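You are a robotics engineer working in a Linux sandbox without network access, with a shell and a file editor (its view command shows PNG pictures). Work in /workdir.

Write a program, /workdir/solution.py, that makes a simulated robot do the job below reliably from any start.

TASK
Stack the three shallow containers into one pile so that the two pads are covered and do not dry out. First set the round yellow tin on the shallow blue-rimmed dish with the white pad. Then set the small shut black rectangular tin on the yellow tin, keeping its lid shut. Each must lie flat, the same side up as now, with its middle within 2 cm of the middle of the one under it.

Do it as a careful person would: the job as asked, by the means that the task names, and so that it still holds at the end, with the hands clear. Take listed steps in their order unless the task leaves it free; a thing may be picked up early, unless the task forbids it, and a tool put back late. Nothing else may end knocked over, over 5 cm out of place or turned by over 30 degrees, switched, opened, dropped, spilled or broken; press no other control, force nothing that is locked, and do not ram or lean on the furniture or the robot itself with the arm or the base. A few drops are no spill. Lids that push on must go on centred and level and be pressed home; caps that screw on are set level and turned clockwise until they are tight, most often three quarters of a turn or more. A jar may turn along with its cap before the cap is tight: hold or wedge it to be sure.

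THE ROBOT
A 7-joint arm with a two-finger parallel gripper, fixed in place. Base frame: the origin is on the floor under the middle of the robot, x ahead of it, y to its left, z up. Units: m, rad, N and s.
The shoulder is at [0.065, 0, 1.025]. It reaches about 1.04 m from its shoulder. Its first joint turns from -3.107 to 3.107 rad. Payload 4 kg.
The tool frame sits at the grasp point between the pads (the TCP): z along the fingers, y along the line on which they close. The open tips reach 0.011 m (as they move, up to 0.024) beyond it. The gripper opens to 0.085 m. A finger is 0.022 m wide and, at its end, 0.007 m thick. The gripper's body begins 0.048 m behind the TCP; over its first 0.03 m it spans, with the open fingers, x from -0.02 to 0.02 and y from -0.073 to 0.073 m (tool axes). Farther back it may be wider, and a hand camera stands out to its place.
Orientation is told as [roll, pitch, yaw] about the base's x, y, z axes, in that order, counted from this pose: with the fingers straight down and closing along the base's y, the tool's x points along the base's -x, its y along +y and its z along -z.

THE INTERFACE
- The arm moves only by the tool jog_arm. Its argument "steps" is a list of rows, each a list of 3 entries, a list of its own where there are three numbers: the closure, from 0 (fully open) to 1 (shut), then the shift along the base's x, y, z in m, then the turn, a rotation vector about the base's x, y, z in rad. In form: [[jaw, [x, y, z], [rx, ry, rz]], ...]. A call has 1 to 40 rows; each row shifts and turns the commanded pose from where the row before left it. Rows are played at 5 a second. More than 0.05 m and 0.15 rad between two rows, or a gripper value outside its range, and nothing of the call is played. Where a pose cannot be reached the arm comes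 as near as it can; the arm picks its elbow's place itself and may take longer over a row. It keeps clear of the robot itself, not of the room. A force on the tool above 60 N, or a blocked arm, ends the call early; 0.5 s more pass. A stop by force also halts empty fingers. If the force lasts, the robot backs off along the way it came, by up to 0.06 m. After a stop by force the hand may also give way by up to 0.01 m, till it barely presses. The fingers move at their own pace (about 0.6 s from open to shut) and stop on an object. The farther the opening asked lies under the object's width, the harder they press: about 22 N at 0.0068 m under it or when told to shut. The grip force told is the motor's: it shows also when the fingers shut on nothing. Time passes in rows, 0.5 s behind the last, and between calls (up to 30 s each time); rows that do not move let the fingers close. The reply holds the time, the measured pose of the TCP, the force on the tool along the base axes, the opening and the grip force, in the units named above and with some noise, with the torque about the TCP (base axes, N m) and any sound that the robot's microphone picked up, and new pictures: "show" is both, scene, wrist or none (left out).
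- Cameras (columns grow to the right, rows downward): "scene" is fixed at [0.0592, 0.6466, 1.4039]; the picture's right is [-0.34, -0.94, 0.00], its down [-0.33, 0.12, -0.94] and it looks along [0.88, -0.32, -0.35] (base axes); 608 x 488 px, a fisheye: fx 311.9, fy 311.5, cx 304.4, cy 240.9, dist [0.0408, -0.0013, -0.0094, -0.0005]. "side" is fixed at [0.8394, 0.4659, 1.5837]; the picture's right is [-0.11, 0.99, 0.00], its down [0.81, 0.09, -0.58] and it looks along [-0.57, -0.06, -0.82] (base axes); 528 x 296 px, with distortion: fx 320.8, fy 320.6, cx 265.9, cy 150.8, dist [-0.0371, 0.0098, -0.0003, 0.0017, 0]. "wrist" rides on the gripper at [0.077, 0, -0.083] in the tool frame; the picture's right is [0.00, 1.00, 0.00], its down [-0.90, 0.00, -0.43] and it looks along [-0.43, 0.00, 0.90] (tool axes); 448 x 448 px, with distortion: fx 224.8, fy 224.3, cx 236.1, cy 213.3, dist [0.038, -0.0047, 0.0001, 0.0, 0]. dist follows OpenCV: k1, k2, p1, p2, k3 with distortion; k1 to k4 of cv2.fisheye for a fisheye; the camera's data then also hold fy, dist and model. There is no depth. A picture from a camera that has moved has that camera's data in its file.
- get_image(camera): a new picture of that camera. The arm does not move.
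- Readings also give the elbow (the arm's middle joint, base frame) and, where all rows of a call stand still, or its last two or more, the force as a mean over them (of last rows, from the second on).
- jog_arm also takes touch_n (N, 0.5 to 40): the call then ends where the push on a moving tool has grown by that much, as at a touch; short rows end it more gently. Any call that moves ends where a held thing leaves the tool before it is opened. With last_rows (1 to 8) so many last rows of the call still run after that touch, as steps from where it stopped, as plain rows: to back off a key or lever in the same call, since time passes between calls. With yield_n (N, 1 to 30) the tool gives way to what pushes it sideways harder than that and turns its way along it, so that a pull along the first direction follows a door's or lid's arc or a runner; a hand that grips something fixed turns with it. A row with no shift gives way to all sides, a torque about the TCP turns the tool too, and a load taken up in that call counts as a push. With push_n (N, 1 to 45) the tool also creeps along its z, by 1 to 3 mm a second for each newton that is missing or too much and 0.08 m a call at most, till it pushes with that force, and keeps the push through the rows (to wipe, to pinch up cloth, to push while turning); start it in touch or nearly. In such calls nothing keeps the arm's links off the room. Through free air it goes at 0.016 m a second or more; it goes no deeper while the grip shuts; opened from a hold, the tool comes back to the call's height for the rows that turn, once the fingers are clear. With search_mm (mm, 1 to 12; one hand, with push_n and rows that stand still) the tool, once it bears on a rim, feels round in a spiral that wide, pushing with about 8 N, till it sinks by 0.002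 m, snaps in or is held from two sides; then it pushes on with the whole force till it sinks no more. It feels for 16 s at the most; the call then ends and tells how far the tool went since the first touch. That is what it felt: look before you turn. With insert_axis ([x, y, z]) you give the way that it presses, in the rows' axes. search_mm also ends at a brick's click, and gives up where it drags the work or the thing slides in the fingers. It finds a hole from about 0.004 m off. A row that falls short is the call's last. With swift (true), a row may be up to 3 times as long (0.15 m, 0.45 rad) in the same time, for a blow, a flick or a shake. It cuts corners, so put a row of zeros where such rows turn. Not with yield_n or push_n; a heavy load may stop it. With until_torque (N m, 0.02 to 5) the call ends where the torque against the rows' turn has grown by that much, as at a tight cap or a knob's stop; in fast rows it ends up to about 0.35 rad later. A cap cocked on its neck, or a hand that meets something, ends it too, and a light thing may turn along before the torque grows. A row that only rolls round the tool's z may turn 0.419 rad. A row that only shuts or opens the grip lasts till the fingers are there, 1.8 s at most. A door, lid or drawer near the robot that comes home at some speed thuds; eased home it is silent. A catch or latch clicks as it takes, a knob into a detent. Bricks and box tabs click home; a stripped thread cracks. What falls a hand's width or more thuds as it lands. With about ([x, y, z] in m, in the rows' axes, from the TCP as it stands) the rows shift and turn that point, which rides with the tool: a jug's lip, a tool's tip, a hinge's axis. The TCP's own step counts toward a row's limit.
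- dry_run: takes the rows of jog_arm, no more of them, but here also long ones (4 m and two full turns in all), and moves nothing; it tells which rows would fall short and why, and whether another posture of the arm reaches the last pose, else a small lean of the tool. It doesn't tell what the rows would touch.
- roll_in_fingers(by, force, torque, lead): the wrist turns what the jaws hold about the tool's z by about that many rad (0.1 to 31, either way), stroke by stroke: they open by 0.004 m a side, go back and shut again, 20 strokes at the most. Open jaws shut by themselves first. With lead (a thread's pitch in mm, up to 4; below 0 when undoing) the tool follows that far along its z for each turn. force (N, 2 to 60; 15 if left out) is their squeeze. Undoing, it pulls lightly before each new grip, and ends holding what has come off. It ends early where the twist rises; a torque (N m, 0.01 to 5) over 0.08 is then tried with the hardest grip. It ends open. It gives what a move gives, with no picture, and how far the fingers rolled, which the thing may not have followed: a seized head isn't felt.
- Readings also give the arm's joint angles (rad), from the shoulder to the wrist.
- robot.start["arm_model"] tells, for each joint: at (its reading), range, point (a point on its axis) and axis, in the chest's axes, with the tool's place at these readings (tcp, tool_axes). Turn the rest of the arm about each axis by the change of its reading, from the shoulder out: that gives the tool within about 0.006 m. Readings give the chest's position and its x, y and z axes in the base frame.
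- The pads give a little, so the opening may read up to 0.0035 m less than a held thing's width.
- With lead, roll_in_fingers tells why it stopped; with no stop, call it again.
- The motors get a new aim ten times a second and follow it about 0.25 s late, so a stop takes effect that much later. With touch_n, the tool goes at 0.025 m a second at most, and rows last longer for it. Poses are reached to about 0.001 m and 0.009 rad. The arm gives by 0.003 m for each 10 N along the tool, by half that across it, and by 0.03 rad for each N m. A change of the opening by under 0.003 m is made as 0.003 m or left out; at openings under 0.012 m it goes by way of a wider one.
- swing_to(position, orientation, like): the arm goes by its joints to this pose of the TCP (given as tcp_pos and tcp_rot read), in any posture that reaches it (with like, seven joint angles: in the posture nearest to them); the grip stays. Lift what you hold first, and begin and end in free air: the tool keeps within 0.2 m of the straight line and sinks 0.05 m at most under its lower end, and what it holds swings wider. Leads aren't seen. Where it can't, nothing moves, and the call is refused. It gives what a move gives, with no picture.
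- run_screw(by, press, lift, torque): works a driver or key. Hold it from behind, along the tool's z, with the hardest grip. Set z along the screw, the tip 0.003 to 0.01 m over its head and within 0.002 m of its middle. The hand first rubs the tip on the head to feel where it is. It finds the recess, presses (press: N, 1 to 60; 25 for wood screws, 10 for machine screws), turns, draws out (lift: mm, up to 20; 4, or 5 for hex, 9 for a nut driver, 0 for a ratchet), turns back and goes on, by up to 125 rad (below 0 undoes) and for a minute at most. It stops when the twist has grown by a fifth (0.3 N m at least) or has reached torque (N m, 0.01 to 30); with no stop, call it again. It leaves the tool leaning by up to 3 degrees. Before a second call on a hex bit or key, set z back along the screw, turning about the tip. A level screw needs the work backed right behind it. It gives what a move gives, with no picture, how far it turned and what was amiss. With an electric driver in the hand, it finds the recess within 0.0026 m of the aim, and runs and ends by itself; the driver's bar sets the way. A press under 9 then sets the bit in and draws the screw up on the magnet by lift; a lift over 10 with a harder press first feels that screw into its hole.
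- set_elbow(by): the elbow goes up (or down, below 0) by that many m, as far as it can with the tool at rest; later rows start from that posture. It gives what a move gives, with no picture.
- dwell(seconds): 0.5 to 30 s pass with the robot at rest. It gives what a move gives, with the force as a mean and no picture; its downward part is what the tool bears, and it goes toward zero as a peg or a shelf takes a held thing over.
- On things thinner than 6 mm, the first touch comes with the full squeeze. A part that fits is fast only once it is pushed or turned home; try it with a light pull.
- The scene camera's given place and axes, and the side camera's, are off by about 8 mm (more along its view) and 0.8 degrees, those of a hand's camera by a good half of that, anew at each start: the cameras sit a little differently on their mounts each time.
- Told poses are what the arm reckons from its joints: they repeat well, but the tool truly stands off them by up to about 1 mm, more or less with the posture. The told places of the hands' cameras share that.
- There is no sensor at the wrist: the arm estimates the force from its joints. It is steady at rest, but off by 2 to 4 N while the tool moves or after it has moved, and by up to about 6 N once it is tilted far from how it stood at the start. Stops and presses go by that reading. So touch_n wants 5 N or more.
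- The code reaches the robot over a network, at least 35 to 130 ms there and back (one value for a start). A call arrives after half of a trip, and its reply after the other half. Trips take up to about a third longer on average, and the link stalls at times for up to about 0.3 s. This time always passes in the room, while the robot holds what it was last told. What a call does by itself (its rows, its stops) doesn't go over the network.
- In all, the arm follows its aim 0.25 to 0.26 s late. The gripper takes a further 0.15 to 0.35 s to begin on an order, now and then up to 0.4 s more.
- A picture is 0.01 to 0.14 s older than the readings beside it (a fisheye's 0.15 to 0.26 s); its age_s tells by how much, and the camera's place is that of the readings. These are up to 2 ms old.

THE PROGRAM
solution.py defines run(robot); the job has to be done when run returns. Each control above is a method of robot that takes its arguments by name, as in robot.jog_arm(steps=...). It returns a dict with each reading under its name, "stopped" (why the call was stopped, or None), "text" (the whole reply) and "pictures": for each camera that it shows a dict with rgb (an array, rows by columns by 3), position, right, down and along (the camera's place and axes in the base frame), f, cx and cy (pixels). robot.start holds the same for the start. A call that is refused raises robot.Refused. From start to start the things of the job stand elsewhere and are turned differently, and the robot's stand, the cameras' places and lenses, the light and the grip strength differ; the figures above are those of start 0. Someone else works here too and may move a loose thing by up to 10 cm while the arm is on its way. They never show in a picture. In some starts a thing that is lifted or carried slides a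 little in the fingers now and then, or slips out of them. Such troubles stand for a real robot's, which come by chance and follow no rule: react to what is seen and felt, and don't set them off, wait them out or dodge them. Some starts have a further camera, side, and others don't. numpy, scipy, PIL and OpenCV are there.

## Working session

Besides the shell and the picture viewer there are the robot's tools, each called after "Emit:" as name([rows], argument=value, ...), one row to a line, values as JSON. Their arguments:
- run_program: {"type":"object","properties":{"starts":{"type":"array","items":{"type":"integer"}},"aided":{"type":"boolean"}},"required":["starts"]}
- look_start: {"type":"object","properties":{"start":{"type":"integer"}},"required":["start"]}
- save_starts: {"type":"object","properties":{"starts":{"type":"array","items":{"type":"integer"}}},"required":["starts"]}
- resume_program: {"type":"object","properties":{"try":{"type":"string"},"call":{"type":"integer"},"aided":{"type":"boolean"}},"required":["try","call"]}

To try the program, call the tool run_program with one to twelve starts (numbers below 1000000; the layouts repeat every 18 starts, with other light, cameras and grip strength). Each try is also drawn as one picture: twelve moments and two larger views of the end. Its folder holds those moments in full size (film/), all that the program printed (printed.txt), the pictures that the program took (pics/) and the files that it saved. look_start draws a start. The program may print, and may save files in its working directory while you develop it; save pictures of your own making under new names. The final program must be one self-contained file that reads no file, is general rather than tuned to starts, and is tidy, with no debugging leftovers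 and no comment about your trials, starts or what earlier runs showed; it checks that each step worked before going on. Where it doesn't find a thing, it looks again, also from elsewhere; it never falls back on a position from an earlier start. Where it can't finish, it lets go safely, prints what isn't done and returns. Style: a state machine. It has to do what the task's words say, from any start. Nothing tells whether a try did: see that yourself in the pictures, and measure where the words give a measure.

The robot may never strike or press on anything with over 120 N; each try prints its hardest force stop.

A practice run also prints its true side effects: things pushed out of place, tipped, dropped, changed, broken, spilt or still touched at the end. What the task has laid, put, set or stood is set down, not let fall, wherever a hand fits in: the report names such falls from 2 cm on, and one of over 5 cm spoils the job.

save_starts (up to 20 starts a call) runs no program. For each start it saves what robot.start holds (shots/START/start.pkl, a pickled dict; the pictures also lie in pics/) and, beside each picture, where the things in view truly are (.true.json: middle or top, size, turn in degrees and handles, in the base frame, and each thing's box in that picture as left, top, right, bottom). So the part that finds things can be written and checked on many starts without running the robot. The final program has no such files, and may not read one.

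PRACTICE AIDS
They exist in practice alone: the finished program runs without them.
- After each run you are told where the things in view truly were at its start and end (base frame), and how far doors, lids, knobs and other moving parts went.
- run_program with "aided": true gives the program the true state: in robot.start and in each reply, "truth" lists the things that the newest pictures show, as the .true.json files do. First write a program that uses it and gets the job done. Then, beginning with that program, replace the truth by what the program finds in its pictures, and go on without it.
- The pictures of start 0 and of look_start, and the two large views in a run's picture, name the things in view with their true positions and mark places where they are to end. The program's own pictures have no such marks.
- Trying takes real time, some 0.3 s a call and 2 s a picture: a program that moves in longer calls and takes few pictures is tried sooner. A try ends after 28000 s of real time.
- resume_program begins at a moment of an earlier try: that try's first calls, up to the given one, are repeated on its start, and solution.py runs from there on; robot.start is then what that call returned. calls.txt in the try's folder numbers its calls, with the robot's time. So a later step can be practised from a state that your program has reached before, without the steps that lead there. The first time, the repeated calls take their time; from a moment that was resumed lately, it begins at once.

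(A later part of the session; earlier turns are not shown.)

```bash
cd /workdir && cat src/e_job.py; cat dev/trace.py; cat dev/build.sh; cat dev/mont.py
```

```text
# ---------------------------------------------------------------- the job

class State(Enum):
    SURVEY = auto()         # find the three things
    FEEL_BENCH = auto()     # touch a bare spot to learn the bench's height
    CALIBRATE = auto()      # learn how the camera sits on the hand
    ASSESS = auto()         # see how the things lie and choose the next move
    APPROACH = auto()       # bring the open fingers over the thing to be moved
    GRASP = auto()
    LIFT = auto()
    CARRY = auto()          # bring it over the thing that it is to lie on
    PARK = auto()           # or else to a bare spot of the bench
    SET_DOWN = auto()
    RECOVER = auto()        # get clear after a step has failed
    VERIFY = auto()         # measure the finished pile
    DONE = auto()


class Job:
    def __init__(self, robot):
        self.robot = robot
        self.arm = Arm(robot)
        self.bench = Bench()
        self.mount = np.zeros(6)
        self.bench_felt = self.calibrated = False
        self.poses = {}             # where each thing was last seen
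        self.doubtful = set(THINGS)  # things to look at again before their poses are relied on
        self.load = None            # the thing being moved
        self.base = None            # the thing it is to lie on; None for the bench
        self.grasp = None
        self.in_hand = None         # while it is held: its middle in the tool's axes
        self.grasps = 0

    def run(self):
        state = State.SURVEY
        try:
            for _ in range(MAX_STEPS):
                try:
                    state = getattr(self, "do_" + state.name.lower())()
                except (Trouble, self.robot.Refused) as trouble:
                    print(f"{state.name}: {trouble}")
                    state = State.RECOVER
                if state is State.DONE:
                    return
            raise Unfinished("too many steps have failed")
        except Unfinished as reason:
            self.give_up(reason)

    # ---- what is known

    def others(self, shape):
        return [(s, p) for s, p in self.poses.items() if s is not shape]

    def top_of(self, shape):
        """The height of a thing's top, or of the bench for None."""
        return self.poses[shape][2] + shape.height / 2 if shape else self.bench.height

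    def resting_height(self, shape, pose):
        """The height of a thing's middle if it lies flat on whatever is under that point."""
        tops = [self.top_of(s) for s in THINGS[:THINGS.index(shape)]
                if s in self.poses and distance_from(s, self.poses[s], pose) < 0]
        return max(tops, default=self.bench.height) + shape.height / 2

    def lies_on(self, shape, base):
        pose = self.poses[shape]
        gap = pose[2] - shape.height / 2 - self.top_of(base)
        return apart(pose, self.poses[base]) < CENTRED and abs(gap) < 0.005

    # ---- looking

    def travel(self, tcp, heading, lean):
        """Take the empty hand to a pose, high over the things between, and picture what it sees."""
        arm = self.arm
        safe = self.bench.height + TRAVEL_HEIGHT
        waypoints = [(np.append(tcp[:2], max(tcp[2], safe)), heading, lean)]
        if arm.tcp[2] < safe - 0.005:
            waypoints.insert(0, (np.append(arm.tcp[:2], safe), arm.heading, arm.lean))
        if tcp[2] < safe:
            waypoints.append((tcp, heading, lean))
        arm.follow(waypoints, show="wrist")
        return arm.view(self.mount)

    def look_at(self, point, turn=0.0, height=0.2, back=0.08, lean=CAMERA_LEAN):
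        """A picture from above a point and a little short of it, as slanted views have less glare."""
        heading = bearing(point) + turn
        eye = point[:3] + height * UP - back * way(heading)

        def tcp_at(lean):
            return eye - tool_axes(heading, lean) @ CAMERA_IN_TOOL

        lean = least_lean(tcp_at, heading, lean) or MAX_LEAN
        self.arm.opening = FULL_OPENING
        return self.travel(tcp_at(lean), heading, lean)

    def overviews(self):
        """Yield (view, middle of the view) from place after place over the bench."""
        rounds = (((75, 45, 15, -15, 100), 0.62, 0.39, 0.17), ((90, 60, 30, 0), 0.70, 0.30, 0.08),
                  ((10, 35, 60, 85), 0.52, 0.27, 0.10))
        for bearings, distance, height, back in rounds:
            for angle in np.radians(bearings):
                point = np.append(SHOULDER[:2], self.bench.height) + distance * way(angle)
                try:
                    view = self.look_at(point, 0.0, height, back)
                except Trouble:
                    continue
                yield view, point

    def covers(self, shape):
        """The things that may hide part of this one."""
        return [(s, p) for s, p in self.others(shape) if THINGS.index(s) > THINGS.index(shape)]

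    def sightings(self, view, shape, centre, radius, z_slack, covers=()):
        """What looks like this shape within a radius of a point, the best first."""
        slack = [0.02, 0.02, z_slack, 0, 0, 0 if shape.is_round else 0.3]
        found = [fit([view], shape, guess, slack, covers)
                 for guess in guesses(view, shape, centre, radius, view.unhidden(covers), 3)]
        return sorted((s for s in found if s.visible > 0.2), key=lambda s: -s.score)

    def glimpses(self, view, shape, point):
        """Possible places of a thing in a picture taken from far off."""
        centre = np.append(point[:2], self.bench.height + shape.height / 2)
        return [s for s in self.sightings(view, shape, centre, 0.42, 0.006) if s.score > 0.5 and s.visible > 0.5]

    def spot(self, view, shape, radius=0.13):
        """Look for a thing in a close picture, round its last place; note its pose if it is there."""
        covers = self.covers(shape)
        for sighting in self.sightings(view, shape, self.poses[shape], radius, 0.015, covers):
            pose = sighting.pose
            if sighting.support < 0.7 or (shape is BLACK and not shows_lid(view, sighting)):
                continue
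            resting = self.resting_height(shape, pose)
            if self.calibrated and abs(pose[2] - resting) < 0.006 / sighting.visible:
                eye = view.camera()[0]
                level = np.append(eye + (pose[:3] - eye) * (resting - eye[2]) / (pose[2] - eye[2]), pose[3:])
                pose = fit([view], shape, level, [0.02, 0.02, 0, 0, 0, 0 if shape.is_round else 0.3], covers).pose
            self.poses[shape] = pose
            self.doubtful.discard(shape)
            return True
        return False

    def inspect(self, shape):
        """Look closely at a thing and its neighbours, from other sides if need be; the view, or None."""
        for turn in (0.0, 0.9, -0.9):
            aim = self.poses[shape]
            view = self.look_at(aim, turn)
            seen = [s for s in THINGS[::-1] if s in self.poses and apart(self.poses[s], aim) < 0.1
                    and self.spot(view, s, 0.13 if s is shape else 0.03)]
            self.bench.note(view, self.poses.items())
            if shape in seen and apart(self.poses[shape], aim) < 0.04:
                return view
        return None

    def locate(self, shape):
        """Find a thing where it was last seen, or else anywhere on the bench."""
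        view = shape in self.poses and self.inspect(shape)
        if view:
            return view
        self.poses.pop(shape, None)
        for overview, point in self.overviews():
            for glimpse in self.glimpses(overview, shape, point):
                self.poses[shape] = glimpse.pose
                view = self.inspect(shape)
                if view:
                    return view
                del self.poses[shape]
            self.bench.note(overview, self.poses.items())
        raise Unfinished(f"the {shape.name} was not found")

    # ---- holding

    def held_point(self):
        return self.arm.tcp + self.arm.axes @ self.in_hand

    def reach(self):
        """How far from the shoulder the held thing can be taken at the hand's present lean."""
        wrist = self.arm.tcp - WRIST_TO_TCP * self.arm.axes[:, 2]
        level = math.sqrt(FULL_SPAN ** 2 - (wrist[2] - SHOULDER[2]) ** 2)
        return level + apart(wrist, self.held_point()) - 0.01

    def take_along(self, points, heading, pace=0.025):
        """Move the held thing's middle through these points, turning it level to a heading; then look."""
        arm, lean = self.arm, self.grasp.lean
        waypoints = []
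        for point, facing in zip(points, np.linspace(arm.heading, heading, len(points) + 1)[1:]):
            tcp = point - tool_axes(facing, lean) @ self.in_hand
            for _ in range(20):
                if span(tcp, facing, lean) < FULL_SPAN:
                    break
                facing += 0.2 * (bearing(point) - facing)
                tcp = point - tool_axes(facing, lean) @ self.in_hand
            waypoints.append((tcp, facing, lean))
        arm.follow(waypoints, pace, show="wrist")
        if not arm.holding:
            raise Trouble(f"the {self.load.name} has slipped out")
        view = arm.view(self.mount)
        self.see_in_hand(view)
        return view

    def see_in_hand(self, view):
        """Correct where the held thing sits between the fingers, as it may have slid."""
        shape = self.load
        yaw = self.arm.heading + (math.pi / 2 if self.grasp.width > shape.width else 0)
        pose = np.array([*self.held_point(), 0, 0, yaw])
        sighting = fit([view], shape, pose, [0.004, 0.004, 0.004, 0, 0, 0])
        if sighting.support > 0.8 and sighting.visible > 0.35:
            pose = sighting.pose
            self.in_hand = (pose[:3] - self.arm.tcp) @ self.arm.axes
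        self.poses[shape] = pose

    def carry_height(self):
        """Of the held thing's middle: just clear of everything that is to lie under it."""
        under = THINGS[:THINGS.index(self.load)]
        return self.bench.height + sum(s.height for s in under) + CLEARANCE + self.load.height / 2

    def let_go(self):
        self.poses[self.load] = np.append(self.held_point(), self.poses[self.load][3:])
        self.in_hand = None
        self.doubtful |= {self.load, self.base} - {None}
        self.arm.set_jaws(self.grasp.opening)
        self.arm.rise(0.04)

    # ---- the states

    def do_survey(self):
        scores = dict.fromkeys(THINGS, 0.0)
        for count, (view, point) in enumerate(self.overviews(), 1):
            for shape in THINGS:
                for glimpse in self.glimpses(view, shape, point):
                    if glimpse.score > scores[shape]:
                        scores[shape], self.poses[shape] = glimpse.score, glimpse.pose
            self.bench.note(view, self.poses.items())
            if min(scores.values()) > (0.8 if count < 3 else 0.5):
                break
        for shape in (BLACK, DISH, YELLOW):
            self.locate(shape)
        self.bench.height = self.poses[YELLOW][2] - YELLOW.height / 2
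        return State.FEEL_BENCH

    def do_feel_bench(self):
        arm = self.arm
        spot = self.bench.clear_spot(self.poses[YELLOW], 0.04, [(p, 0.1) for p in self.poses.values()], 0.66)
        heading = bearing(spot)
        arm.opening = 0.0
        self.travel(tcp_for(spot + 0.025 * UP, heading, 0.0, 0.0), heading, 0.0)
        if not arm.feel_to(tcp_for(spot - 0.025 * UP, heading, 0.0, 0.0)):
            raise Trouble("the bench was not felt")
        felt = arm.tcp[2] - tip_reach(0.0)
        # A true touch comes again at the same height.
        arm.rise(0.005)
        if not arm.feel_to(arm.tcp - 0.012 * UP) or abs(arm.tcp[2] - tip_reach(0.0) - felt) > 0.0015:
            raise Trouble("the bench was not felt twice at one height")
        self.bench.height = (felt + arm.tcp[2] - tip_reach(0.0)) / 2
        self.bench_felt = True
        arm.rise(0.03)
        return State.CALIBRATE

    def do_calibrate(self):
        self.locate(YELLOW)
        pose = self.poses[YELLOW].copy()
        pose[2] = self.bench.height + YELLOW.height / 2
        views = [self.look_at(pose, 1.0), self.look_at(pose, 0.0, 0.18, -0.07, 0.1), self.look_at(pose, -1.0)]
        mount, agreement = fit_mount(views, YELLOW, pose)
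        if agreement < 0.6 or np.abs(mount[:3]).max() > 0.025:
            raise Trouble("the views of the yellow tin do not agree")
        self.mount, self.calibrated = mount, True
        for shape, pose in self.poses.items():
            pose[2] = self.bench.height + shape.height / 2
        return State.ASSESS

    def do_assess(self):
        for shape in THINGS[::-1]:
            if shape in self.doubtful:
                self.locate(shape)
        if not self.lies_on(YELLOW, DISH):
            in_the_way = any(distance_from(s, self.poses[s], self.poses[BLACK]) < 0.01 for s in (DISH, YELLOW))
            self.load, self.base = (BLACK, None) if in_the_way else (YELLOW, DISH)
        elif not self.lies_on(BLACK, YELLOW):
            self.load, self.base = BLACK, YELLOW
        else:
            return State.VERIFY
        if self.grasps >= MAX_GRASPS:
            raise Unfinished(f"the {self.load.name} could not be held and set down")
        return State.APPROACH

    def do_approach(self):
        shape = self.load
        self.locate(shape)
        for _ in range(3):
            pose = self.poses[shape]
            grasp = self.plan_grasp()
            self.arm.opening = grasp.opening
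            hover = max(grasp.tcp[2], self.bench.height + 0.022) + 0.032
            view = self.travel(np.append(grasp.tcp[:2], hover), grasp.heading, grasp.lean)
            if not self.spot(view, shape):
                self.doubtful.add(shape)
                raise Trouble(f"the {shape.name} is no longer seen under the hand")
            if apart(self.poses[shape], pose) < 0.006:
                self.grasp = self.plan_grasp()
                return State.GRASP
        raise Trouble(f"the {shape.name} does not keep its place")

    def plan_grasp(self):
        shape = self.load
        goal = self.poses[self.base or shape][:3]
        grasp = plan_grasp(shape, self.poses[shape], goal, self.others(shape), self.bench)
        if grasp is None:
            raise Unfinished(f"there is no room for the fingers round the {shape.name}")
        return grasp

    def do_grasp(self):
        arm, grasp, shape = self.arm, self.grasp, self.load
        self.grasps += 1
        self.doubtful.add(shape)
        arm.opening = grasp.opening
        arm.follow([(np.append(grasp.tcp[:2], arm.tcp[2]), grasp.heading, grasp.lean)])
        arm.feel_to(grasp.tcp, 0.004)
        if arm.tcp[2] > grasp.tcp[2] + 0.003 or abs(arm.width - grasp.opening) > 0.003:
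            raise Trouble(f"a finger has met something beside the {shape.name}")
        arm.set_jaws(grasp.width - SQUEEZE)
        if not arm.holding or abs(arm.width - grasp.width) > 0.006:
            raise Trouble(f"the jaws did not close on the {shape.name}")
        self.in_hand = (self.poses[shape][:3] - arm.tcp) @ arm.axes * [1, 0, 1]
        return State.LIFT

    def do_lift(self):
        start = self.held_point()
        crowded = any(distance_from(s, p, start) < 0.05 for s, p in self.others(self.load))
        shift = np.zeros(3) if crowded else step_inward(start, self.bench)
        end = np.append((start + shift)[:2], max(self.carry_height(), start[2] + 0.006))
        points = [start + 0.003 * UP, start + 0.7 * shift + 0.006 * UP, end]
        self.take_along(points, self.arm.heading, 0.012)
        return State.CARRY if self.base else State.PARK

    def do_carry(self):
        base = self.base
        for _ in range(8):
            goal = np.append(self.poses[base][:2], self.carry_height())
            here = np.append(self.held_point()[:2], goal[2])
            if apart(here, goal) > GATE + 0.025:
                others = [(s, p) for s, p in self.others(self.load) if apart(p, goal) > 0.03]
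                path = plan_path(here, goal, GATE, others, self.bench, self.reach())
                arrival = math.atan2(goal[1] - path[-1, 1], goal[0] - path[-1, 0])
                view = self.take_along(path, bearing(goal) + np.clip(wrap(arrival - bearing(goal)), -0.9, 0.9))
            elif apart(goal, SHOULDER) > self.reach():
                break
            else:
                view = self.take_along([goal], self.arm.heading)
            if not self.spot(view, base) and not self.look_round(base):
                break
            if apart(self.held_point(), self.poses[base]) < 0.003:
                return State.SET_DOWN
        print(f"CARRY: the {base.name} has to be looked for with a free hand")
        self.doubtful.add(base)
        return State.PARK

    def look_round(self, shape):
        """Turn the hand on the spot, with what it holds, till a thing is seen."""
        here = self.held_point()
        return any(self.spot(self.take_along([here], bearing(here) + turn), shape) for turn in (0.0, 1.9, -1.9))

    def do_park(self):
        here = np.append(self.held_point()[:2], self.carry_height())
        others = self.others(self.load)
        keep_off = [(p, 0.19 if s in self.doubtful else 0.11) for s, p in others]
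        spot = self.bench.clear_spot(here, 0.055, keep_off, self.reach() - 0.02)
        self.take_along(plan_path(here, spot, 0.0, others, self.bench, self.reach()), bearing(spot))
        self.base = None
        return State.SET_DOWN

    def do_set_down(self):
        arm, shape = self.arm, self.load
        drop = self.held_point()[2] - shape.height / 2 - self.top_of(self.base)
        lowest = arm.tcp - (drop + 0.006) * UP
        for _ in range(3):
            touched = arm.feel_to(lowest)
            if not arm.holding:
                raise Trouble(f"the {shape.name} has slipped out")
            if not touched or arm.tcp[2] < lowest[2] + 0.010:
                break
        if not touched:
            raise Trouble(f"nothing was felt under the {shape.name}")
        self.let_go()
        return State.ASSESS

    def do_recover(self):
        arm = self.arm
        if self.in_hand is not None:
            if arm.holding:
                self.doubtful |= {self.base} - {None}
                arm.rise(max(self.carry_height() - self.held_point()[2], 0.0))
                return State.PARK
            pose = np.append(self.held_point(), self.poses[self.load][3:])
            pose[2] = self.resting_height(self.load, pose)
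            self.poses[self.load], self.in_hand = pose, None
            self.doubtful |= {s for s, p in self.poses.items() if apart(p, pose) < 0.1}
        elif self.grasp and arm.opening < self.grasp.width:
            arm.set_jaws(self.grasp.opening)
        if arm.tcp[2] < self.bench.height + 0.06:
            arm.rise(0.03)
        if len(self.poses) < len(THINGS) and not self.bench_felt:
            return State.SURVEY
        if not self.bench_felt:
            return State.FEEL_BENCH
        return State.ASSESS if self.calibrated else State.CALIBRATE

    def do_verify(self):
        views = [self.look_at(self.poses[YELLOW], turn) for turn in (0.9, -0.9)]
        measured = {}
        for shape in THINGS[::-1]:
            slack = [0.02, 0.02, 0.01, 0.1, 0.1, 0 if shape.is_round else 0.3]
            sighting = fit(views, shape, self.poses[shape], slack, self.covers(shape))
            if sighting.support < 0.55 or tilt_of(sighting.pose) > 0.12:
                self.doubtful.update(THINGS)
                raise Trouble(f"the {shape.name} is not seen lying flat in the pile")
            measured[shape] = sighting.pose
        for base, shape in zip(THINGS, THINGS[1:]):
            offset = apart(measured[shape], measured[base])
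            if offset > CENTRED + 0.004:
                self.doubtful.update(THINGS)
                raise Trouble(f"the {shape.name} is {offset * 1000:.0f} mm off the middle")
            print(f"The {shape.name} lies on the {base.name}, {offset * 1000:.0f} mm off its middle.")
        return State.DONE

    def give_up(self, reason):
        """Set down what is held, lift the hand clear and tell what is left undone."""
        arm = self.arm
        try:
            if self.in_hand is not None:
                if arm.holding:
                    arm.feel_to(arm.tcp - (self.held_point()[2] - self.bench.height) * UP)
                self.let_go()
            arm.rise(max(self.bench.height + TRAVEL_HEIGHT - arm.tcp[2], 0.0))
        except self.robot.Refused as refusal:
            print(f"The hand could not be lifted clear: {refusal}")
        print(f"Stopped: {reason}.")
        for base, shape in zip(THINGS, THINGS[1:]):
            if not (shape in self.poses and base in self.poses and self.lies_on(shape, base)):
                print(f"Not done: the {shape.name} does not lie on the {base.name}.")


def run(robot):
    Job(robot).run()


# ======== development tracing (not part of the final file)
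import pickle as _pk, time as _tm
_TR=open('trace.txt','w'); _LOG=[]; _TRUTH={}
_NAME={DISH:'alcohol pad dish',YELLOW:'oil pad tin',BLACK:'pick tin'}
def _t(*a): print(*a,file=_TR,flush=True)
def _f(p): return '[%s]'%' '.join(['%.4f'%v for v in p[:3]]+['%.0f'%math.degrees(v) for v in p[3:]])
def _wrap_state(name):
    f=getattr(Job,name)
    def g(self):
        _t(f"== {self.arm.reply['time_s']:.1f} {name} load={self.load and self.load.name} base={self.base and self.base.name}")
        try: return f(self)
        except Exception as e:
            _t('!!',type(e).__name__,e); raise
        finally:
            if name=='do_calibrate': _t('mount',np.round(self.mount*1000,1),'bench',self.bench.height)
            if name=='do_approach' and self.grasp: _t('grasp',self.grasp)
    setattr(Job,name,g)
for _n in [n for n in dir(Job) if n.startswith('do_')]: _wrap_state(_n)
_read=Arm.read
def _rd(self,r):
    _read(self,r)
    for t in r.get('truth') or []: _TRUTH[t['name']]=t
    _t(f"   {r['time_s']:6.1f} tcp {_f(self.tcp)} h {math.degrees(self.heading):.0f} l {math.degrees(self.lean):.0f} w {self.width} gf {r['grasp_force']} F {r['wrist_force']} q {np.round(r['joint angles'],1).tolist()}",(r['stopped'] or '')[:50],[k[:30] for k in r if k.startswith('out of')] or '')
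Arm.read=_rd
_view=Arm.view
def _vw(self,mount):
    v=_view(self,mount); _LOG.append(dict(picture=v.picture,tcp=self.tcp,axes=self.axes,width=self.width,mount=mount,truth=dict(_TRUTH),time=self.reply['time_s']))
    _t('   view',len(_LOG)-1); return v
Arm.view=_vw
_spot=Job.spot
def _sp(self,view,shape,*a,**k):
    ok=_spot(self,view,shape,*a,**k); t=_TRUTH.get(_NAME[shape])
    _t('   spot',shape.name,ok,_f(self.poses[shape]),('truth %s tilt %s yaw %s'%(t['centre'],t['tilt'],t['yaw'])) if t else ''); return ok
Job.spot=_sp
_sig=Job.sightings
def _sg(self,view,shape,*a,**k):
    r=_sig(self,view,shape,*a,**k); _t('     cand',shape.name,' '.join('%s v%.2f s%.2f'%(_f(s.pose),s.visible,s.support) for s in r if s.support>0.4)); return r
Job.sightings=_sg
_sih=Job.see_in_hand
def _si(self,view):
    _sih(self,view); t=_TRUTH.get(_NAME[self.load]); _t('   in hand',np.round(self.in_hand*1000,1),_f(self.poses[self.load]),t and (t['centre'],t['tilt']))
Job.see_in_hand=_si
_JOB=[None]
def run(robot):
    job=Job(robot); _JOB[0]=job
    try: (globals().get('_main') or Job.run)(job)
    finally: _pk.dump(dict(views=_LOG,bare=job.bench.bare,poses={s.name:p for s,p in job.poses.items()}),open('log.pkl','wb'))
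#!/bin/bash
cd /workdir; cat src/a_head.py src/b_vision.py src/c_arm.py src/d_plan.py src/e_job.py > dev/clean.py
cat dev/clean.py "$@" > solution.py; python3 -c "import ast;ast.parse(open('solution.py').read())"
import sys,pickle,cv2,numpy as np
def mont(ims,cols,out,size=None):
    if size: ims=[cv2.resize(i,(size,size),interpolation=cv2.INTER_AREA) for i in ims]
    while len(ims)%cols: ims.append(np.zeros_like(ims[0]))
    cv2.imwrite(out,np.vstack([np.hstack(ims[r:r+cols]) for r in range(0,len(ims),cols)]))
if __name__=='__main__':
    log=pickle.load(open(sys.argv[1]+'/log.pkl','rb')); ims=[]
    for k,(tag,r,T) in enumerate(log):
        im=r['pictures']['wrist']['rgb'][:,:,::-1].copy(); cv2.putText(im,f'{k} {tag}',(5,20),0,0.7,(0,255,0),2); ims.append(im)
    mont(ims[1:],6,'pics/m.png',300)
```

```bash
cd /workdir && ls runs/005_start8 && wc runs/005_start8/trace.txt && grep -n -E "^==|^!!|in hand|grasp Grasp" runs/005_start8/trace.txt | cut -c1-200 | sed -n 1,170p
```

```text
calls.txt
film
film.png
log.pkl
pics
printed.txt
solution.py
trace.txt
  576  8547 47608 runs/005_start8/trace.txt
2:== 0.0 do_survey load=None base=None
25:== 12.1 do_feel_bench load=None base=None
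32:== 22.4 do_calibrate load=None base=None
44:== 33.6 do_assess load=None base=None
45:== 33.6 do_approach load=yellow tin base=blue-rimmed dish
54:grasp Grasp(tcp=array([0.33716018, 0.51617811, 0.86959747]), heading=np.float64(1.0855791250766298), lean=np.float64(0.0), width=0.063, opening=0.079)
55:== 38.7 do_grasp load=yellow tin base=blue-rimmed dish
59:== 43.8 do_lift load=yellow tin base=blue-rimmed dish
62:   in hand [-0.1  0.  15. ] [0.3376 0.5149 0.8780 0 0 62] ([0.337, 0.515, 0.879], 0)
63:== 45.4 do_carry load=yellow tin base=blue-rimmed dish
65:!! Trouble stopped in row 7: the held thing left the tool; the commanded pose is now the measured one
66:== 47.0 do_recover load=yellow tin base=blue-rimmed dish
68:== 48.0 do_assess load=yellow tin base=blue-rimmed dish
73:== 50.4 do_approach load=yellow tin base=blue-rimmed dish
86:grasp Grasp(tcp=array([0.39357557, 0.5440938 , 0.86959747]), heading=np.float64(1.0275177108678186), lean=np.float64(0.0), width=0.063, opening=0.079)
87:== 55.7 do_grasp load=yellow tin base=blue-rimmed dish
91:== 60.9 do_lift load=yellow tin base=blue-rimmed dish
94:   in hand [-0.8  0.1 15.1] [0.3934 0.5431 0.8781 0 0 59] ([0.393, 0.544, 0.879], 0)
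95:== 62.5 do_carry load=yellow tin base=blue-rimmed dish
97:!! Trouble stopped in row 11: the held thing left the tool; the commanded pose is now the measured one
98:== 65.3 do_recover load=yellow tin base=blue-rimmed dish
100:== 66.3 do_assess load=yellow tin base=blue-rimmed dish
107:== 69.4 do_approach load=yellow tin base=blue-rimmed dish
118:grasp Grasp(tcp=array([0.36977793, 0.48632347, 0.86959747]), heading=np.float64(1.0109769232549854), lean=np.float64(0.0), width=0.063, opening=0.079)
119:== 72.7 do_grasp load=yellow tin base=blue-rimmed dish
123:== 77.7 do_lift load=yellow tin base=blue-rimmed dish
126:   in hand [-0.4  0.1 15.1] [0.3685 0.4858 0.8784 0 0 58] ([0.369, 0.486, 0.879], 1)
127:== 79.3 do_carry load=yellow tin base=blue-rimmed dish
130:   in hand [-0.4 -0.1 15.6] [0.4037 0.4000 0.8791 0 0 58] ([0.404, 0.4, 0.88], 0)
133:== 80.8 do_set_down load=yellow tin base=blue-rimmed dish
137:== 86.2 do_assess load=yellow tin base=blue-rimmed dish
144:== 88.2 do_approach load=black tin base=yellow tin
153:grasp Grasp(tcp=array([0.50665192, 0.35578677, 0.87318995]), heading=np.float64(1.0411358819995922), lean=np.float64(0.0), width=0.0435, opening=0.0595)
154:== 92.2 do_grasp load=black tin base=yellow tin
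158:== 97.3 do_lift load=black tin base=yellow tin
161:   in hand [-0.9 -0.  18.6] [0.5061 0.3548 0.8890 0 0 150] ([0.506, 0.355, 0.89], 0)
162:== 99.1 do_carry load=black tin base=yellow tin
164:!! Trouble stopped in row 8: the held thing left the tool; the commanded pose is now the measured one
165:== 101.0 do_recover load=black tin base=yellow tin
167:== 102.0 do_assess load=black tin base=yellow tin
176:== 105.1 do_approach load=black tin base=yellow tin
189:grasp Grasp(tcp=array([0.48883997, 0.35780408, 0.87456726]), heading=np.float64(-0.034970574232522034), lean=np.float64(0.0), width=0.03, opening=0.046)
190:== 109.0 do_grasp load=black tin base=yellow tin
194:== 113.8 do_lift load=black tin base=yellow tin
197:   in hand [-1.8 -1.  24.2] [0.4868 0.3588 0.8867 0 0 -2] ([0.489, 0.358, 0.89], 1)
198:== 115.6 do_carry load=black tin base=yellow tin
201:   in hand [-1.9 -1.3 23.6] [0.4046 0.4019 0.8899 0 0 -2] ([0.406, 0.401, 0.892], 0)
204:== 117.1 do_set_down load=black tin base=yellow tin
206:!! Trouble nothing was felt under the black tin
207:== 119.5 do_recover load=black tin base=yellow tin
209:== 120.3 do_park load=black tin base=yellow tin
212:   in hand [-1.4 -0.9 23.8] [0.5907 0.3645 0.8903 0 0 34] ([0.592, 0.365, 0.893], 0)
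213:== 123.3 do_set_down load=black tin base=None
215:!! Trouble nothing was felt under the black tin
216:== 128.1 do_recover load=black tin base=None
218:== 129.1 do_park load=black tin base=None
221:   in hand [-1.7 -0.9 23.9] [0.5901 0.3646 0.8906 0 0 35] ([0.592, 0.365, 0.893], 0)
222:== 130.3 do_set_down load=black tin base=None
226:== 138.1 do_assess load=black tin base=None
237:== 142.3 do_approach load=black tin base=yellow tin
246:grasp Grasp(tcp=array([0.59214895, 0.36585628, 0.87456726]), heading=np.float64(0.6038794126004546), lean=np.float64(0.0), width=0.03, opening=0.046)
247:== 146.3 do_grasp load=black tin base=yellow tin
251:== 151.4 do_lift load=black tin base=yellow tin
254:   in hand [-2.7 -0.5 25.3] [0.5901 0.3650 0.8840 0 0 35] ([0.591, 0.366, 0.887], 2)
255:== 153.2 do_carry load=black tin base=yellow tin
258:   in hand [-2.4  0.4 25.4] [0.4898 0.3884 0.8906 0 0 101] ([0.489, 0.39, 0.893], 2)
263:   in hand [-2.6  0.4 25.6] [0.4062 0.3998 0.8892 0 0 101] ([0.405, 0.401, 0.892], 2)
266:== 158.1 do_set_down load=black tin base=yellow tin
268:!! Trouble nothing was felt under the black tin
269:== 160.5 do_recover load=black tin base=yellow tin
271:== 161.2 do_park load=black tin base=yellow tin
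273:!! Trouble stopped in row 16: the held thing left the tool; the commanded pose is now the measured one
274:== 164.8 do_recover load=black tin base=yellow tin
275:== 164.8 do_assess load=black tin base=yellow tin
286:== 168.3 do_approach load=black tin base=yellow tin
295:grasp Grasp(tcp=array([0.53232711, 0.32753907, 0.87456726]), heading=np.float64(0.9410014442611634), lean=np.float64(0.0), width=0.03, opening=0.046)
296:== 172.1 do_grasp load=black tin base=yellow tin
300:== 177.1 do_lift load=black tin base=yellow tin
303:   in hand [ 0.1  0.  18.8] [0.5322 0.3282 0.8902 0 0 54] ([0.532, 0.328, 0.89], 1)
304:== 178.9 do_carry load=black tin base=yellow tin
307:   in hand [ 0.1  0.  18.8] [0.4803 0.3633 0.8899 0 0 101] ([0.48, 0.363, 0.889], 1)
312:   in hand [ 0.1  0.  18.8] [0.4053 0.3997 0.8908 0 0 101] ([0.405, 0.399, 0.89], 1)
315:== 182.9 do_set_down load=black tin base=yellow tin
319:== 188.2 do_assess load=black tin base=yellow tin
328:== 191.2 do_approach load=black tin base=yellow tin
341:!! Trouble the black tin is no longer seen under the hand
342:grasp Grasp(tcp=array([0.53232711, 0.32753907, 0.87456726]), heading=np.float64(0.9410014442611634), lean=np.float64(0.0), width=0.03, opening=0.046)
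343:== 195.0 do_recover load=black tin base=yellow tin
344:== 195.0 do_assess load=black tin base=yellow tin
353:== 197.7 do_approach load=black tin base=yellow tin
366:grasp Grasp(tcp=array([0.40603307, 0.40029881, 0.89618995]), heading=np.float64(0.20489855906163923), lean=np.float64(0.0), width=0.0435, opening=0.0595)
367:== 201.6 do_grasp load=black tin base=yellow tin
371:== 207.0 do_lift load=black tin base=yellow tin
374:   in hand [-2.5  0.  20.8] [0.4039 0.4001 0.8873 0 0 102] ([0.405, 0.401, 0.89], 0)
375:== 208.3 do_carry load=black tin base=yellow tin
378:   in hand [-2.5  0.  20.8] [0.4051 0.4034 0.8897 0 0 102] ([0.407, 0.404, 0.892], 1)
381:== 209.3 do_set_down load=black tin base=yellow tin
383:!! Trouble nothing was felt under the black tin
384:== 211.8 do_recover load=black tin base=yellow tin
386:== 212.5 do_park load=black tin base=yellow tin
389:   in hand [-1.9  0.  20.4] [0.5855 0.3452 0.8908 0 0 123] ([0.586, 0.346, 0.893], 0)
390:== 215.5 do_set_down load=black tin base=None
394:== 223.3 do_assess load=black tin base=None
405:== 227.4 do_approach load=black tin base=yellow tin
418:grasp Grasp(tcp=array([0.58742253, 0.34689812, 0.87318995]), heading=np.float64(0.5757590239999937), lean=np.float64(0.0), width=0.0435, opening=0.0595)
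419:== 233.9 do_grasp load=black tin base=yellow tin
423:== 238.9 do_lift load=black tin base=yellow tin
426:   in hand [-1.6  0.  20.9] [0.5853 0.3462 0.8874 0 0 123] ([0.586, 0.347, 0.89], 0)
427:== 240.7 do_carry load=black tin base=yellow tin
430:   in hand [-1.9 -0.  21.6] [0.4883 0.3880 0.8894 0 0 191] ([0.488, 0.39, 0.892], 0)
435:   in hand [-1.8 -0.  21.1] [0.4063 0.4013 0.8910 0 0 191] ([0.406, 0.403, 0.894], 0)
438:== 245.5 do_set_down load=black tin base=yellow tin
442:== 251.1 do_assess load=black tin base=yellow tin
451:== 254.1 do_approach load=black tin base=yellow tin
464:!! Trouble the black tin is no longer seen under the hand
465:grasp Grasp(tcp=array([0.58742253, 0.34689812, 0.87318995]), heading=np.float64(0.5757590239999937), lean=np.float64(0.0), width=0.0435, opening=0.0595)
466:== 258.0 do_recover load=black tin base=yellow tin
467:== 258.0 do_assess load=black tin base=yellow tin
476:== 260.7 do_approach load=black tin base=yellow tin
489:!! Trouble the black tin is no longer seen under the hand
490:grasp Grasp(tcp=array([0.58742253, 0.34689812, 0.87318995]), heading=np.float64(0.5757590239999937), lean=np.float64(0.0), width=0.0435, opening=0.0595)
491:== 264.5 do_recover load=black tin base=yellow tin
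492:== 264.5 do_assess load=black tin base=yellow tin
501:== 267.2 do_approach load=black tin base=yellow tin
514:grasp Grasp(tcp=array([0.40943811, 0.40349451, 0.90693623]), heading=np.float64(0.20177461372161365), lean=np.float64(0.0), width=0.03, opening=0.046)
515:== 271.1 do_grasp load=black tin base=yellow tin
519:!! Trouble the jaws did not close on the black tin
520:== 276.6 do_recover load=black tin base=yellow tin
522:== 278.5 do_assess load=black tin base=yellow tin
531:== 281.1 do_approach load=black tin base=yellow tin
544:grasp Grasp(tcp=array([0.40761277, 0.40007218, 0.89756726]), heading=np.float64(0.20757121423700664), lean=np.float64(0.0), width=0.03, opening=0.046)
545:== 285.0 do_grasp load=black tin base=yellow tin
549:== 290.4 do_lift load=black tin base=yellow tin
552:   in hand [-0.1 -0.  19.5] [0.4075 0.4003 0.8899 0 0 12] ([0.407, 0.4, 0.89], 3)
553:== 291.8 do_carry load=black tin base=yellow tin
556:   in hand [-0.1 -0.  19.5] [0.4050 0.4031 0.8905 0 0 12] ([0.405, 0.403, 0.89], 3)
559:== 292.8 do_set_down load=black tin base=yellow tin
563:== 298.2 do_assess load=black tin base=yellow tin
572:== 300.7 do_verify load=black tin base=yellow tin
```

```bash
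cd /workdir && sed -n '176,226p;315,345p' runs/005_start8/trace.txt | cut -c1-210
```

```text
== 105.1 do_approach load=black tin base=yellow tin
    106.2 tcp [0.4011 0.2847 0.9467] h 40 l 25 w 0.0853 gf 0.1 F [1.0, 2.2, 0.9] q [0.6, 0.2, -0.1, 2.1, 0.1, 0.4, -0.1]  
   view 28
     cand black tin [0.4886 0.3587 0.8538 0 0 -2] v1.00 s1.00
   spot black tin True [0.4881 0.3583 0.8552 0 0 -2] truth [0.488, 0.358, 0.854] tilt 0 yaw -2.0
     cand yellow tin [0.4049 0.4019 0.8671 0 0 0] v1.00 s1.00
   spot yellow tin True [0.4050 0.4016 0.8677 0 0 0] truth [0.404, 0.401, 0.867] tilt 0 yaw -149.0
     cand blue-rimmed dish [0.4045 0.3995 0.8564 0 0 0] v0.65 s0.97
   spot blue-rimmed dish True [0.4044 0.3996 0.8562 0 0 0] truth [0.404, 0.398, 0.856] tilt 0 yaw 71.0
    109.0 tcp [0.4878 0.3578 0.9061] h -2 l 0 w 0.0464 gf 0.0 F [-0.3, 1.0, 1.9] q [0.7, 0.7, 0.1, 1.3, -0.1, 1.1, -0.7]  
   view 29
     cand black tin [0.4879 0.3579 0.8536 0 0 -2] v1.00 s0.94 [0.4144 0.3815 0.8460 0 0 50] v0.69 s0.48
   spot black tin True [0.4888 0.3578 0.8552 0 0 -2] truth [0.488, 0.358, 0.854] tilt 0 yaw -2.0
grasp Grasp(tcp=array([0.48883997, 0.35780408, 0.87456726]), heading=np.float64(-0.034970574232522034), lean=np.float64(0.0), width=0.03, opening=0.046)
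== 109.0 do_grasp load=black tin base=yellow tin
    110.1 tcp [0.4895 0.3582 0.9061] h -2 l -0 w 0.0464 gf 0.0 F [-1.0, -0.5, 2.1] q [0.7, 0.7, 0.1, 1.3, -0.1, 1.2, -0.7]  
    112.2 tcp [0.4884 0.3575 0.8743] h -2 l -0 w 0.0464 gf 0.1 F [-0.1, -0.4, 0.9] q [0.7, 0.7, 0.1, 1.3, -0.1, 1.1, -0.7]  
    113.8 tcp [0.4886 0.3576 0.8757] h -2 l -0 w 0.0313 gf 42.1 F [0.1, -0.4, 1.3] q [0.7, 0.7, 0.1, 1.3, -0.1, 1.1, -0.7]  
== 113.8 do_lift load=black tin base=yellow tin
    115.6 tcp [0.4884 0.3577 0.9109] h -2 l 0 w 0.0313 gf 41.4 F [-0.3, 1.7, 0.1] q [0.7, 0.7, 0.1, 1.3, -0.1, 1.1, -0.7]  
   view 30
   in hand [-1.8 -1.  24.2] [0.4868 0.3588 0.8867 0 0 -2] ([0.489, 0.358, 0.89], 1)
== 115.6 do_carry load=black tin base=yellow tin
    117.1 tcp [0.4066 0.4006 0.9135] h -2 l -0 w 0.0313 gf 41.3 F [0.4, -0.4, 0.5] q [0.9, 0.6, 0.1, 1.4, -0.1, 1.1, -0.8]  
   view 31
   in hand [-1.9 -1.3 23.6] [0.4046 0.4019 0.8899 0 0 -2] ([0.406, 0.401, 0.892], 0)
     cand yellow tin [0.4027 0.4023 0.8652 0 0 0] v0.46 s1.00
   spot yellow tin True [0.4036 0.4024 0.8677 0 0 0] truth [0.404, 0.401, 0.867] tilt 0 yaw -149.0
== 117.1 do_set_down load=black tin base=yellow tin
    119.5 tcp [0.4071 0.4009 0.8985] h -2 l 0 w 0.0313 gf 41.8 F [0.7, -0.7, 5.1] q [0.9, 0.6, 0.1, 1.4, -0.1, 1.1, -0.8]  
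!! Trouble nothing was felt under the black tin
== 119.5 do_recover load=black tin base=yellow tin
    120.3 tcp [0.4067 0.4007 0.9106] h -2 l 0 w 0.0313 gf 41.6 F [0.4, 0.6, -0.1] q [0.9, 0.6, 0.1, 1.4, -0.0, 1.1, -0.8]  
== 120.3 do_park load=black tin base=yellow tin
    123.3 tcp [0.5923 0.3647 0.9141] h 34 l -0 w 0.0313 gf 41.1 F [0.6, 0.2, 1.2] q [0.6, 0.9, -0.1, 0.8, 0.1, 1.4, -0.0]  
   view 32
   in hand [-1.4 -0.9 23.8] [0.5907 0.3645 0.8903 0 0 34] ([0.592, 0.365, 0.893], 0)
== 123.3 do_set_down load=black tin base=None
    128.1 tcp [0.5924 0.3655 0.8755] h 35 l -0 w 0.0313 gf 42.0 F [-1.4, -0.4, 4.5] q [0.6, 1.0, -0.1, 0.9, 0.1, 1.3, -0.0]  
!! Trouble nothing was felt under the black tin
== 128.1 do_recover load=black tin base=None
    129.1 tcp [0.5919 0.3648 0.9103] h 35 l -0 w 0.0313 gf 41.5 F [-1.2, 2.6, 0.7] q [0.6, 0.9, -0.1, 0.8, 0.1, 1.4, -0.0]  
== 129.1 do_park load=black tin base=None
    130.3 tcp [0.5920 0.3649 0.9145] h 35 l 0 w 0.0313 gf 41.6 F [-1.1, 2.7, 1.1] q [0.6, 0.9, -0.1, 0.8, 0.1, 1.4, -0.0]  
   view 33
   in hand [-1.7 -0.9 23.9] [0.5901 0.3646 0.8906 0 0 35] ([0.592, 0.365, 0.893], 0)
== 130.3 do_set_down load=black tin base=None
    135.2 tcp [0.5921 0.3651 0.8756] h 35 l 0 w 0.0313 gf 41.5 F [0.0, -0.2, 3.9] q [0.6, 1.0, -0.1, 0.9, 0.1, 1.3, -0.0] stopped in row 21: the force on the tool changed b 
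    136.9 tcp [0.5921 0.3650 0.8756] h 35 l 0 w 0.0459 gf 0.1 F [0.0, -0.1, 3.3] q [0.6, 1.0, -0.1, 0.9, 0.1, 1.3, -0.0]  
    138.1 tcp [0.5923 0.3654 0.9156] h 35 l 0 w 0.0459 gf 0.1 F [-1.5, 1.1, 0.7] q [0.6, 0.9, -0.1, 0.8, 0.0, 1.4, -0.0]  
== 138.1 do_assess load=black tin base=None
== 182.9 do_set_down load=black tin base=yellow tin
    185.5 tcp [0.4056 0.3998 0.8970] h 101 l 0 w 0.03 gf 38.2 F [0.7, 1.7, 2.5] q [0.6, 0.7, -0.4, 1.4, 0.3, 1.1, 0.7] stopped in row 10: the force on the tool changed b 
    187.0 tcp [0.4056 0.3999 0.8969] h 101 l 0 w 0.0459 gf 0.0 F [0.7, 2.2, 1.8] q [0.6, 0.7, -0.4, 1.4, 0.3, 1.1, 0.7]  
    188.2 tcp [0.4046 0.3996 0.9368] h 101 l 0 w 0.0459 gf 0.1 F [-2.0, -0.6, -0.3] q [0.6, 0.6, -0.4, 1.4, 0.3, 1.2, 0.7]  
== 188.2 do_assess load=black tin base=yellow tin
    191.2 tcp [0.3323 0.3125 0.9704] h 50 l 25 w 0.0848 gf 0.0 F [0.0, 2.2, 1.9] q [0.6, 0.1, -0.3, 2.1, 0.1, 0.5, -0.0]  
   view 48
     cand black tin [0.4055 0.3997 0.8847 0 0 103] v1.00 s0.77 [0.3238 0.3073 0.8747 0 0 43] v1.00 s0.48
   spot black tin True [0.4055 0.3997 0.8847 0 0 103] truth [0.406, 0.399, 0.877] tilt 0 yaw 101.0
     cand yellow tin [0.4047 0.4029 0.8676 0 0 0] v0.77 s1.00
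   spot yellow tin True [0.4047 0.4029 0.8677 0 0 0] truth [0.404, 0.401, 0.867] tilt 0 yaw -149.0
     cand blue-rimmed dish [0.4039 0.3998 0.8581 0 0 0] v0.69 s1.00
   spot blue-rimmed dish True [0.4042 0.4000 0.8562 0 0 0] truth [0.404, 0.398, 0.856] tilt 0 yaw 71.0
== 191.2 do_approach load=black tin base=yellow tin
    192.3 tcp [0.3312 0.3132 0.9763] h 50 l 25 w 0.0848 gf 0.0 F [0.5, 1.1, 1.1] q [0.6, 0.1, -0.3, 2.1, 0.1, 0.5, -0.0]  
   view 49
     cand black tin [0.4042 0.3989 0.8890 0 0 102] v1.00 s0.75 [0.3199 0.3125 0.8827 0 0 46] v1.00 s0.50
   spot black tin True [0.4042 0.3989 0.8890 0 0 102] truth [0.406, 0.399, 0.877] tilt 0 yaw 101.0
     cand yellow tin [0.4046 0.4029 0.8681 0 0 0] v0.77 s1.00
   spot yellow tin True [0.4047 0.4030 0.8677 0 0 0] truth [0.404, 0.401, 0.867] tilt 0 yaw -149.0
     cand blue-rimmed dish [0.4038 0.3997 0.8588 0 0 0] v0.69 s1.00
   spot blue-rimmed dish True [0.4042 0.3999 0.8562 0 0 0] truth [0.404, 0.398, 0.856] tilt 0 yaw 71.0
    195.0 tcp [0.4044 0.3986 0.9393] h 12 l 0 w 0.0599 gf 0.1 F [0.5, 0.2, 0.2] q [0.8, 0.6, -0.1, 1.4, 0.1, 1.2, -0.7]  
   view 50
     cand black tin [0.4118 0.3993 0.8916 0 0 102] v1.00 s0.65 [0.3385 0.3185 0.8904 0 0 90] v0.25 s0.75 [0.4297 0.4046 0.8753 0 0 101] v1.00 s0.44
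   spot black tin False [0.4042 0.3989 0.8890 0 0 102] truth [0.406, 0.399, 0.877] tilt 0 yaw 101.0
!! Trouble the black tin is no longer seen under the hand
grasp Grasp(tcp=array([0.53232711, 0.32753907, 0.87456726]), heading=np.float64(0.9410014442611634), lean=np.float64(0.0), width=0.03, opening=0.046)
== 195.0 do_recover load=black tin base=yellow tin
== 195.0 do_assess load=black tin base=yellow tin
    197.7 tcp [0.3300 0.3119 0.9810] h 50 l 25 w 0.0848 gf 0.0 F [0.3, 1.2, 0.9] q [0.6, 0.1, -0.3, 2.1, 0.0, 0.5, -0.0]  
```

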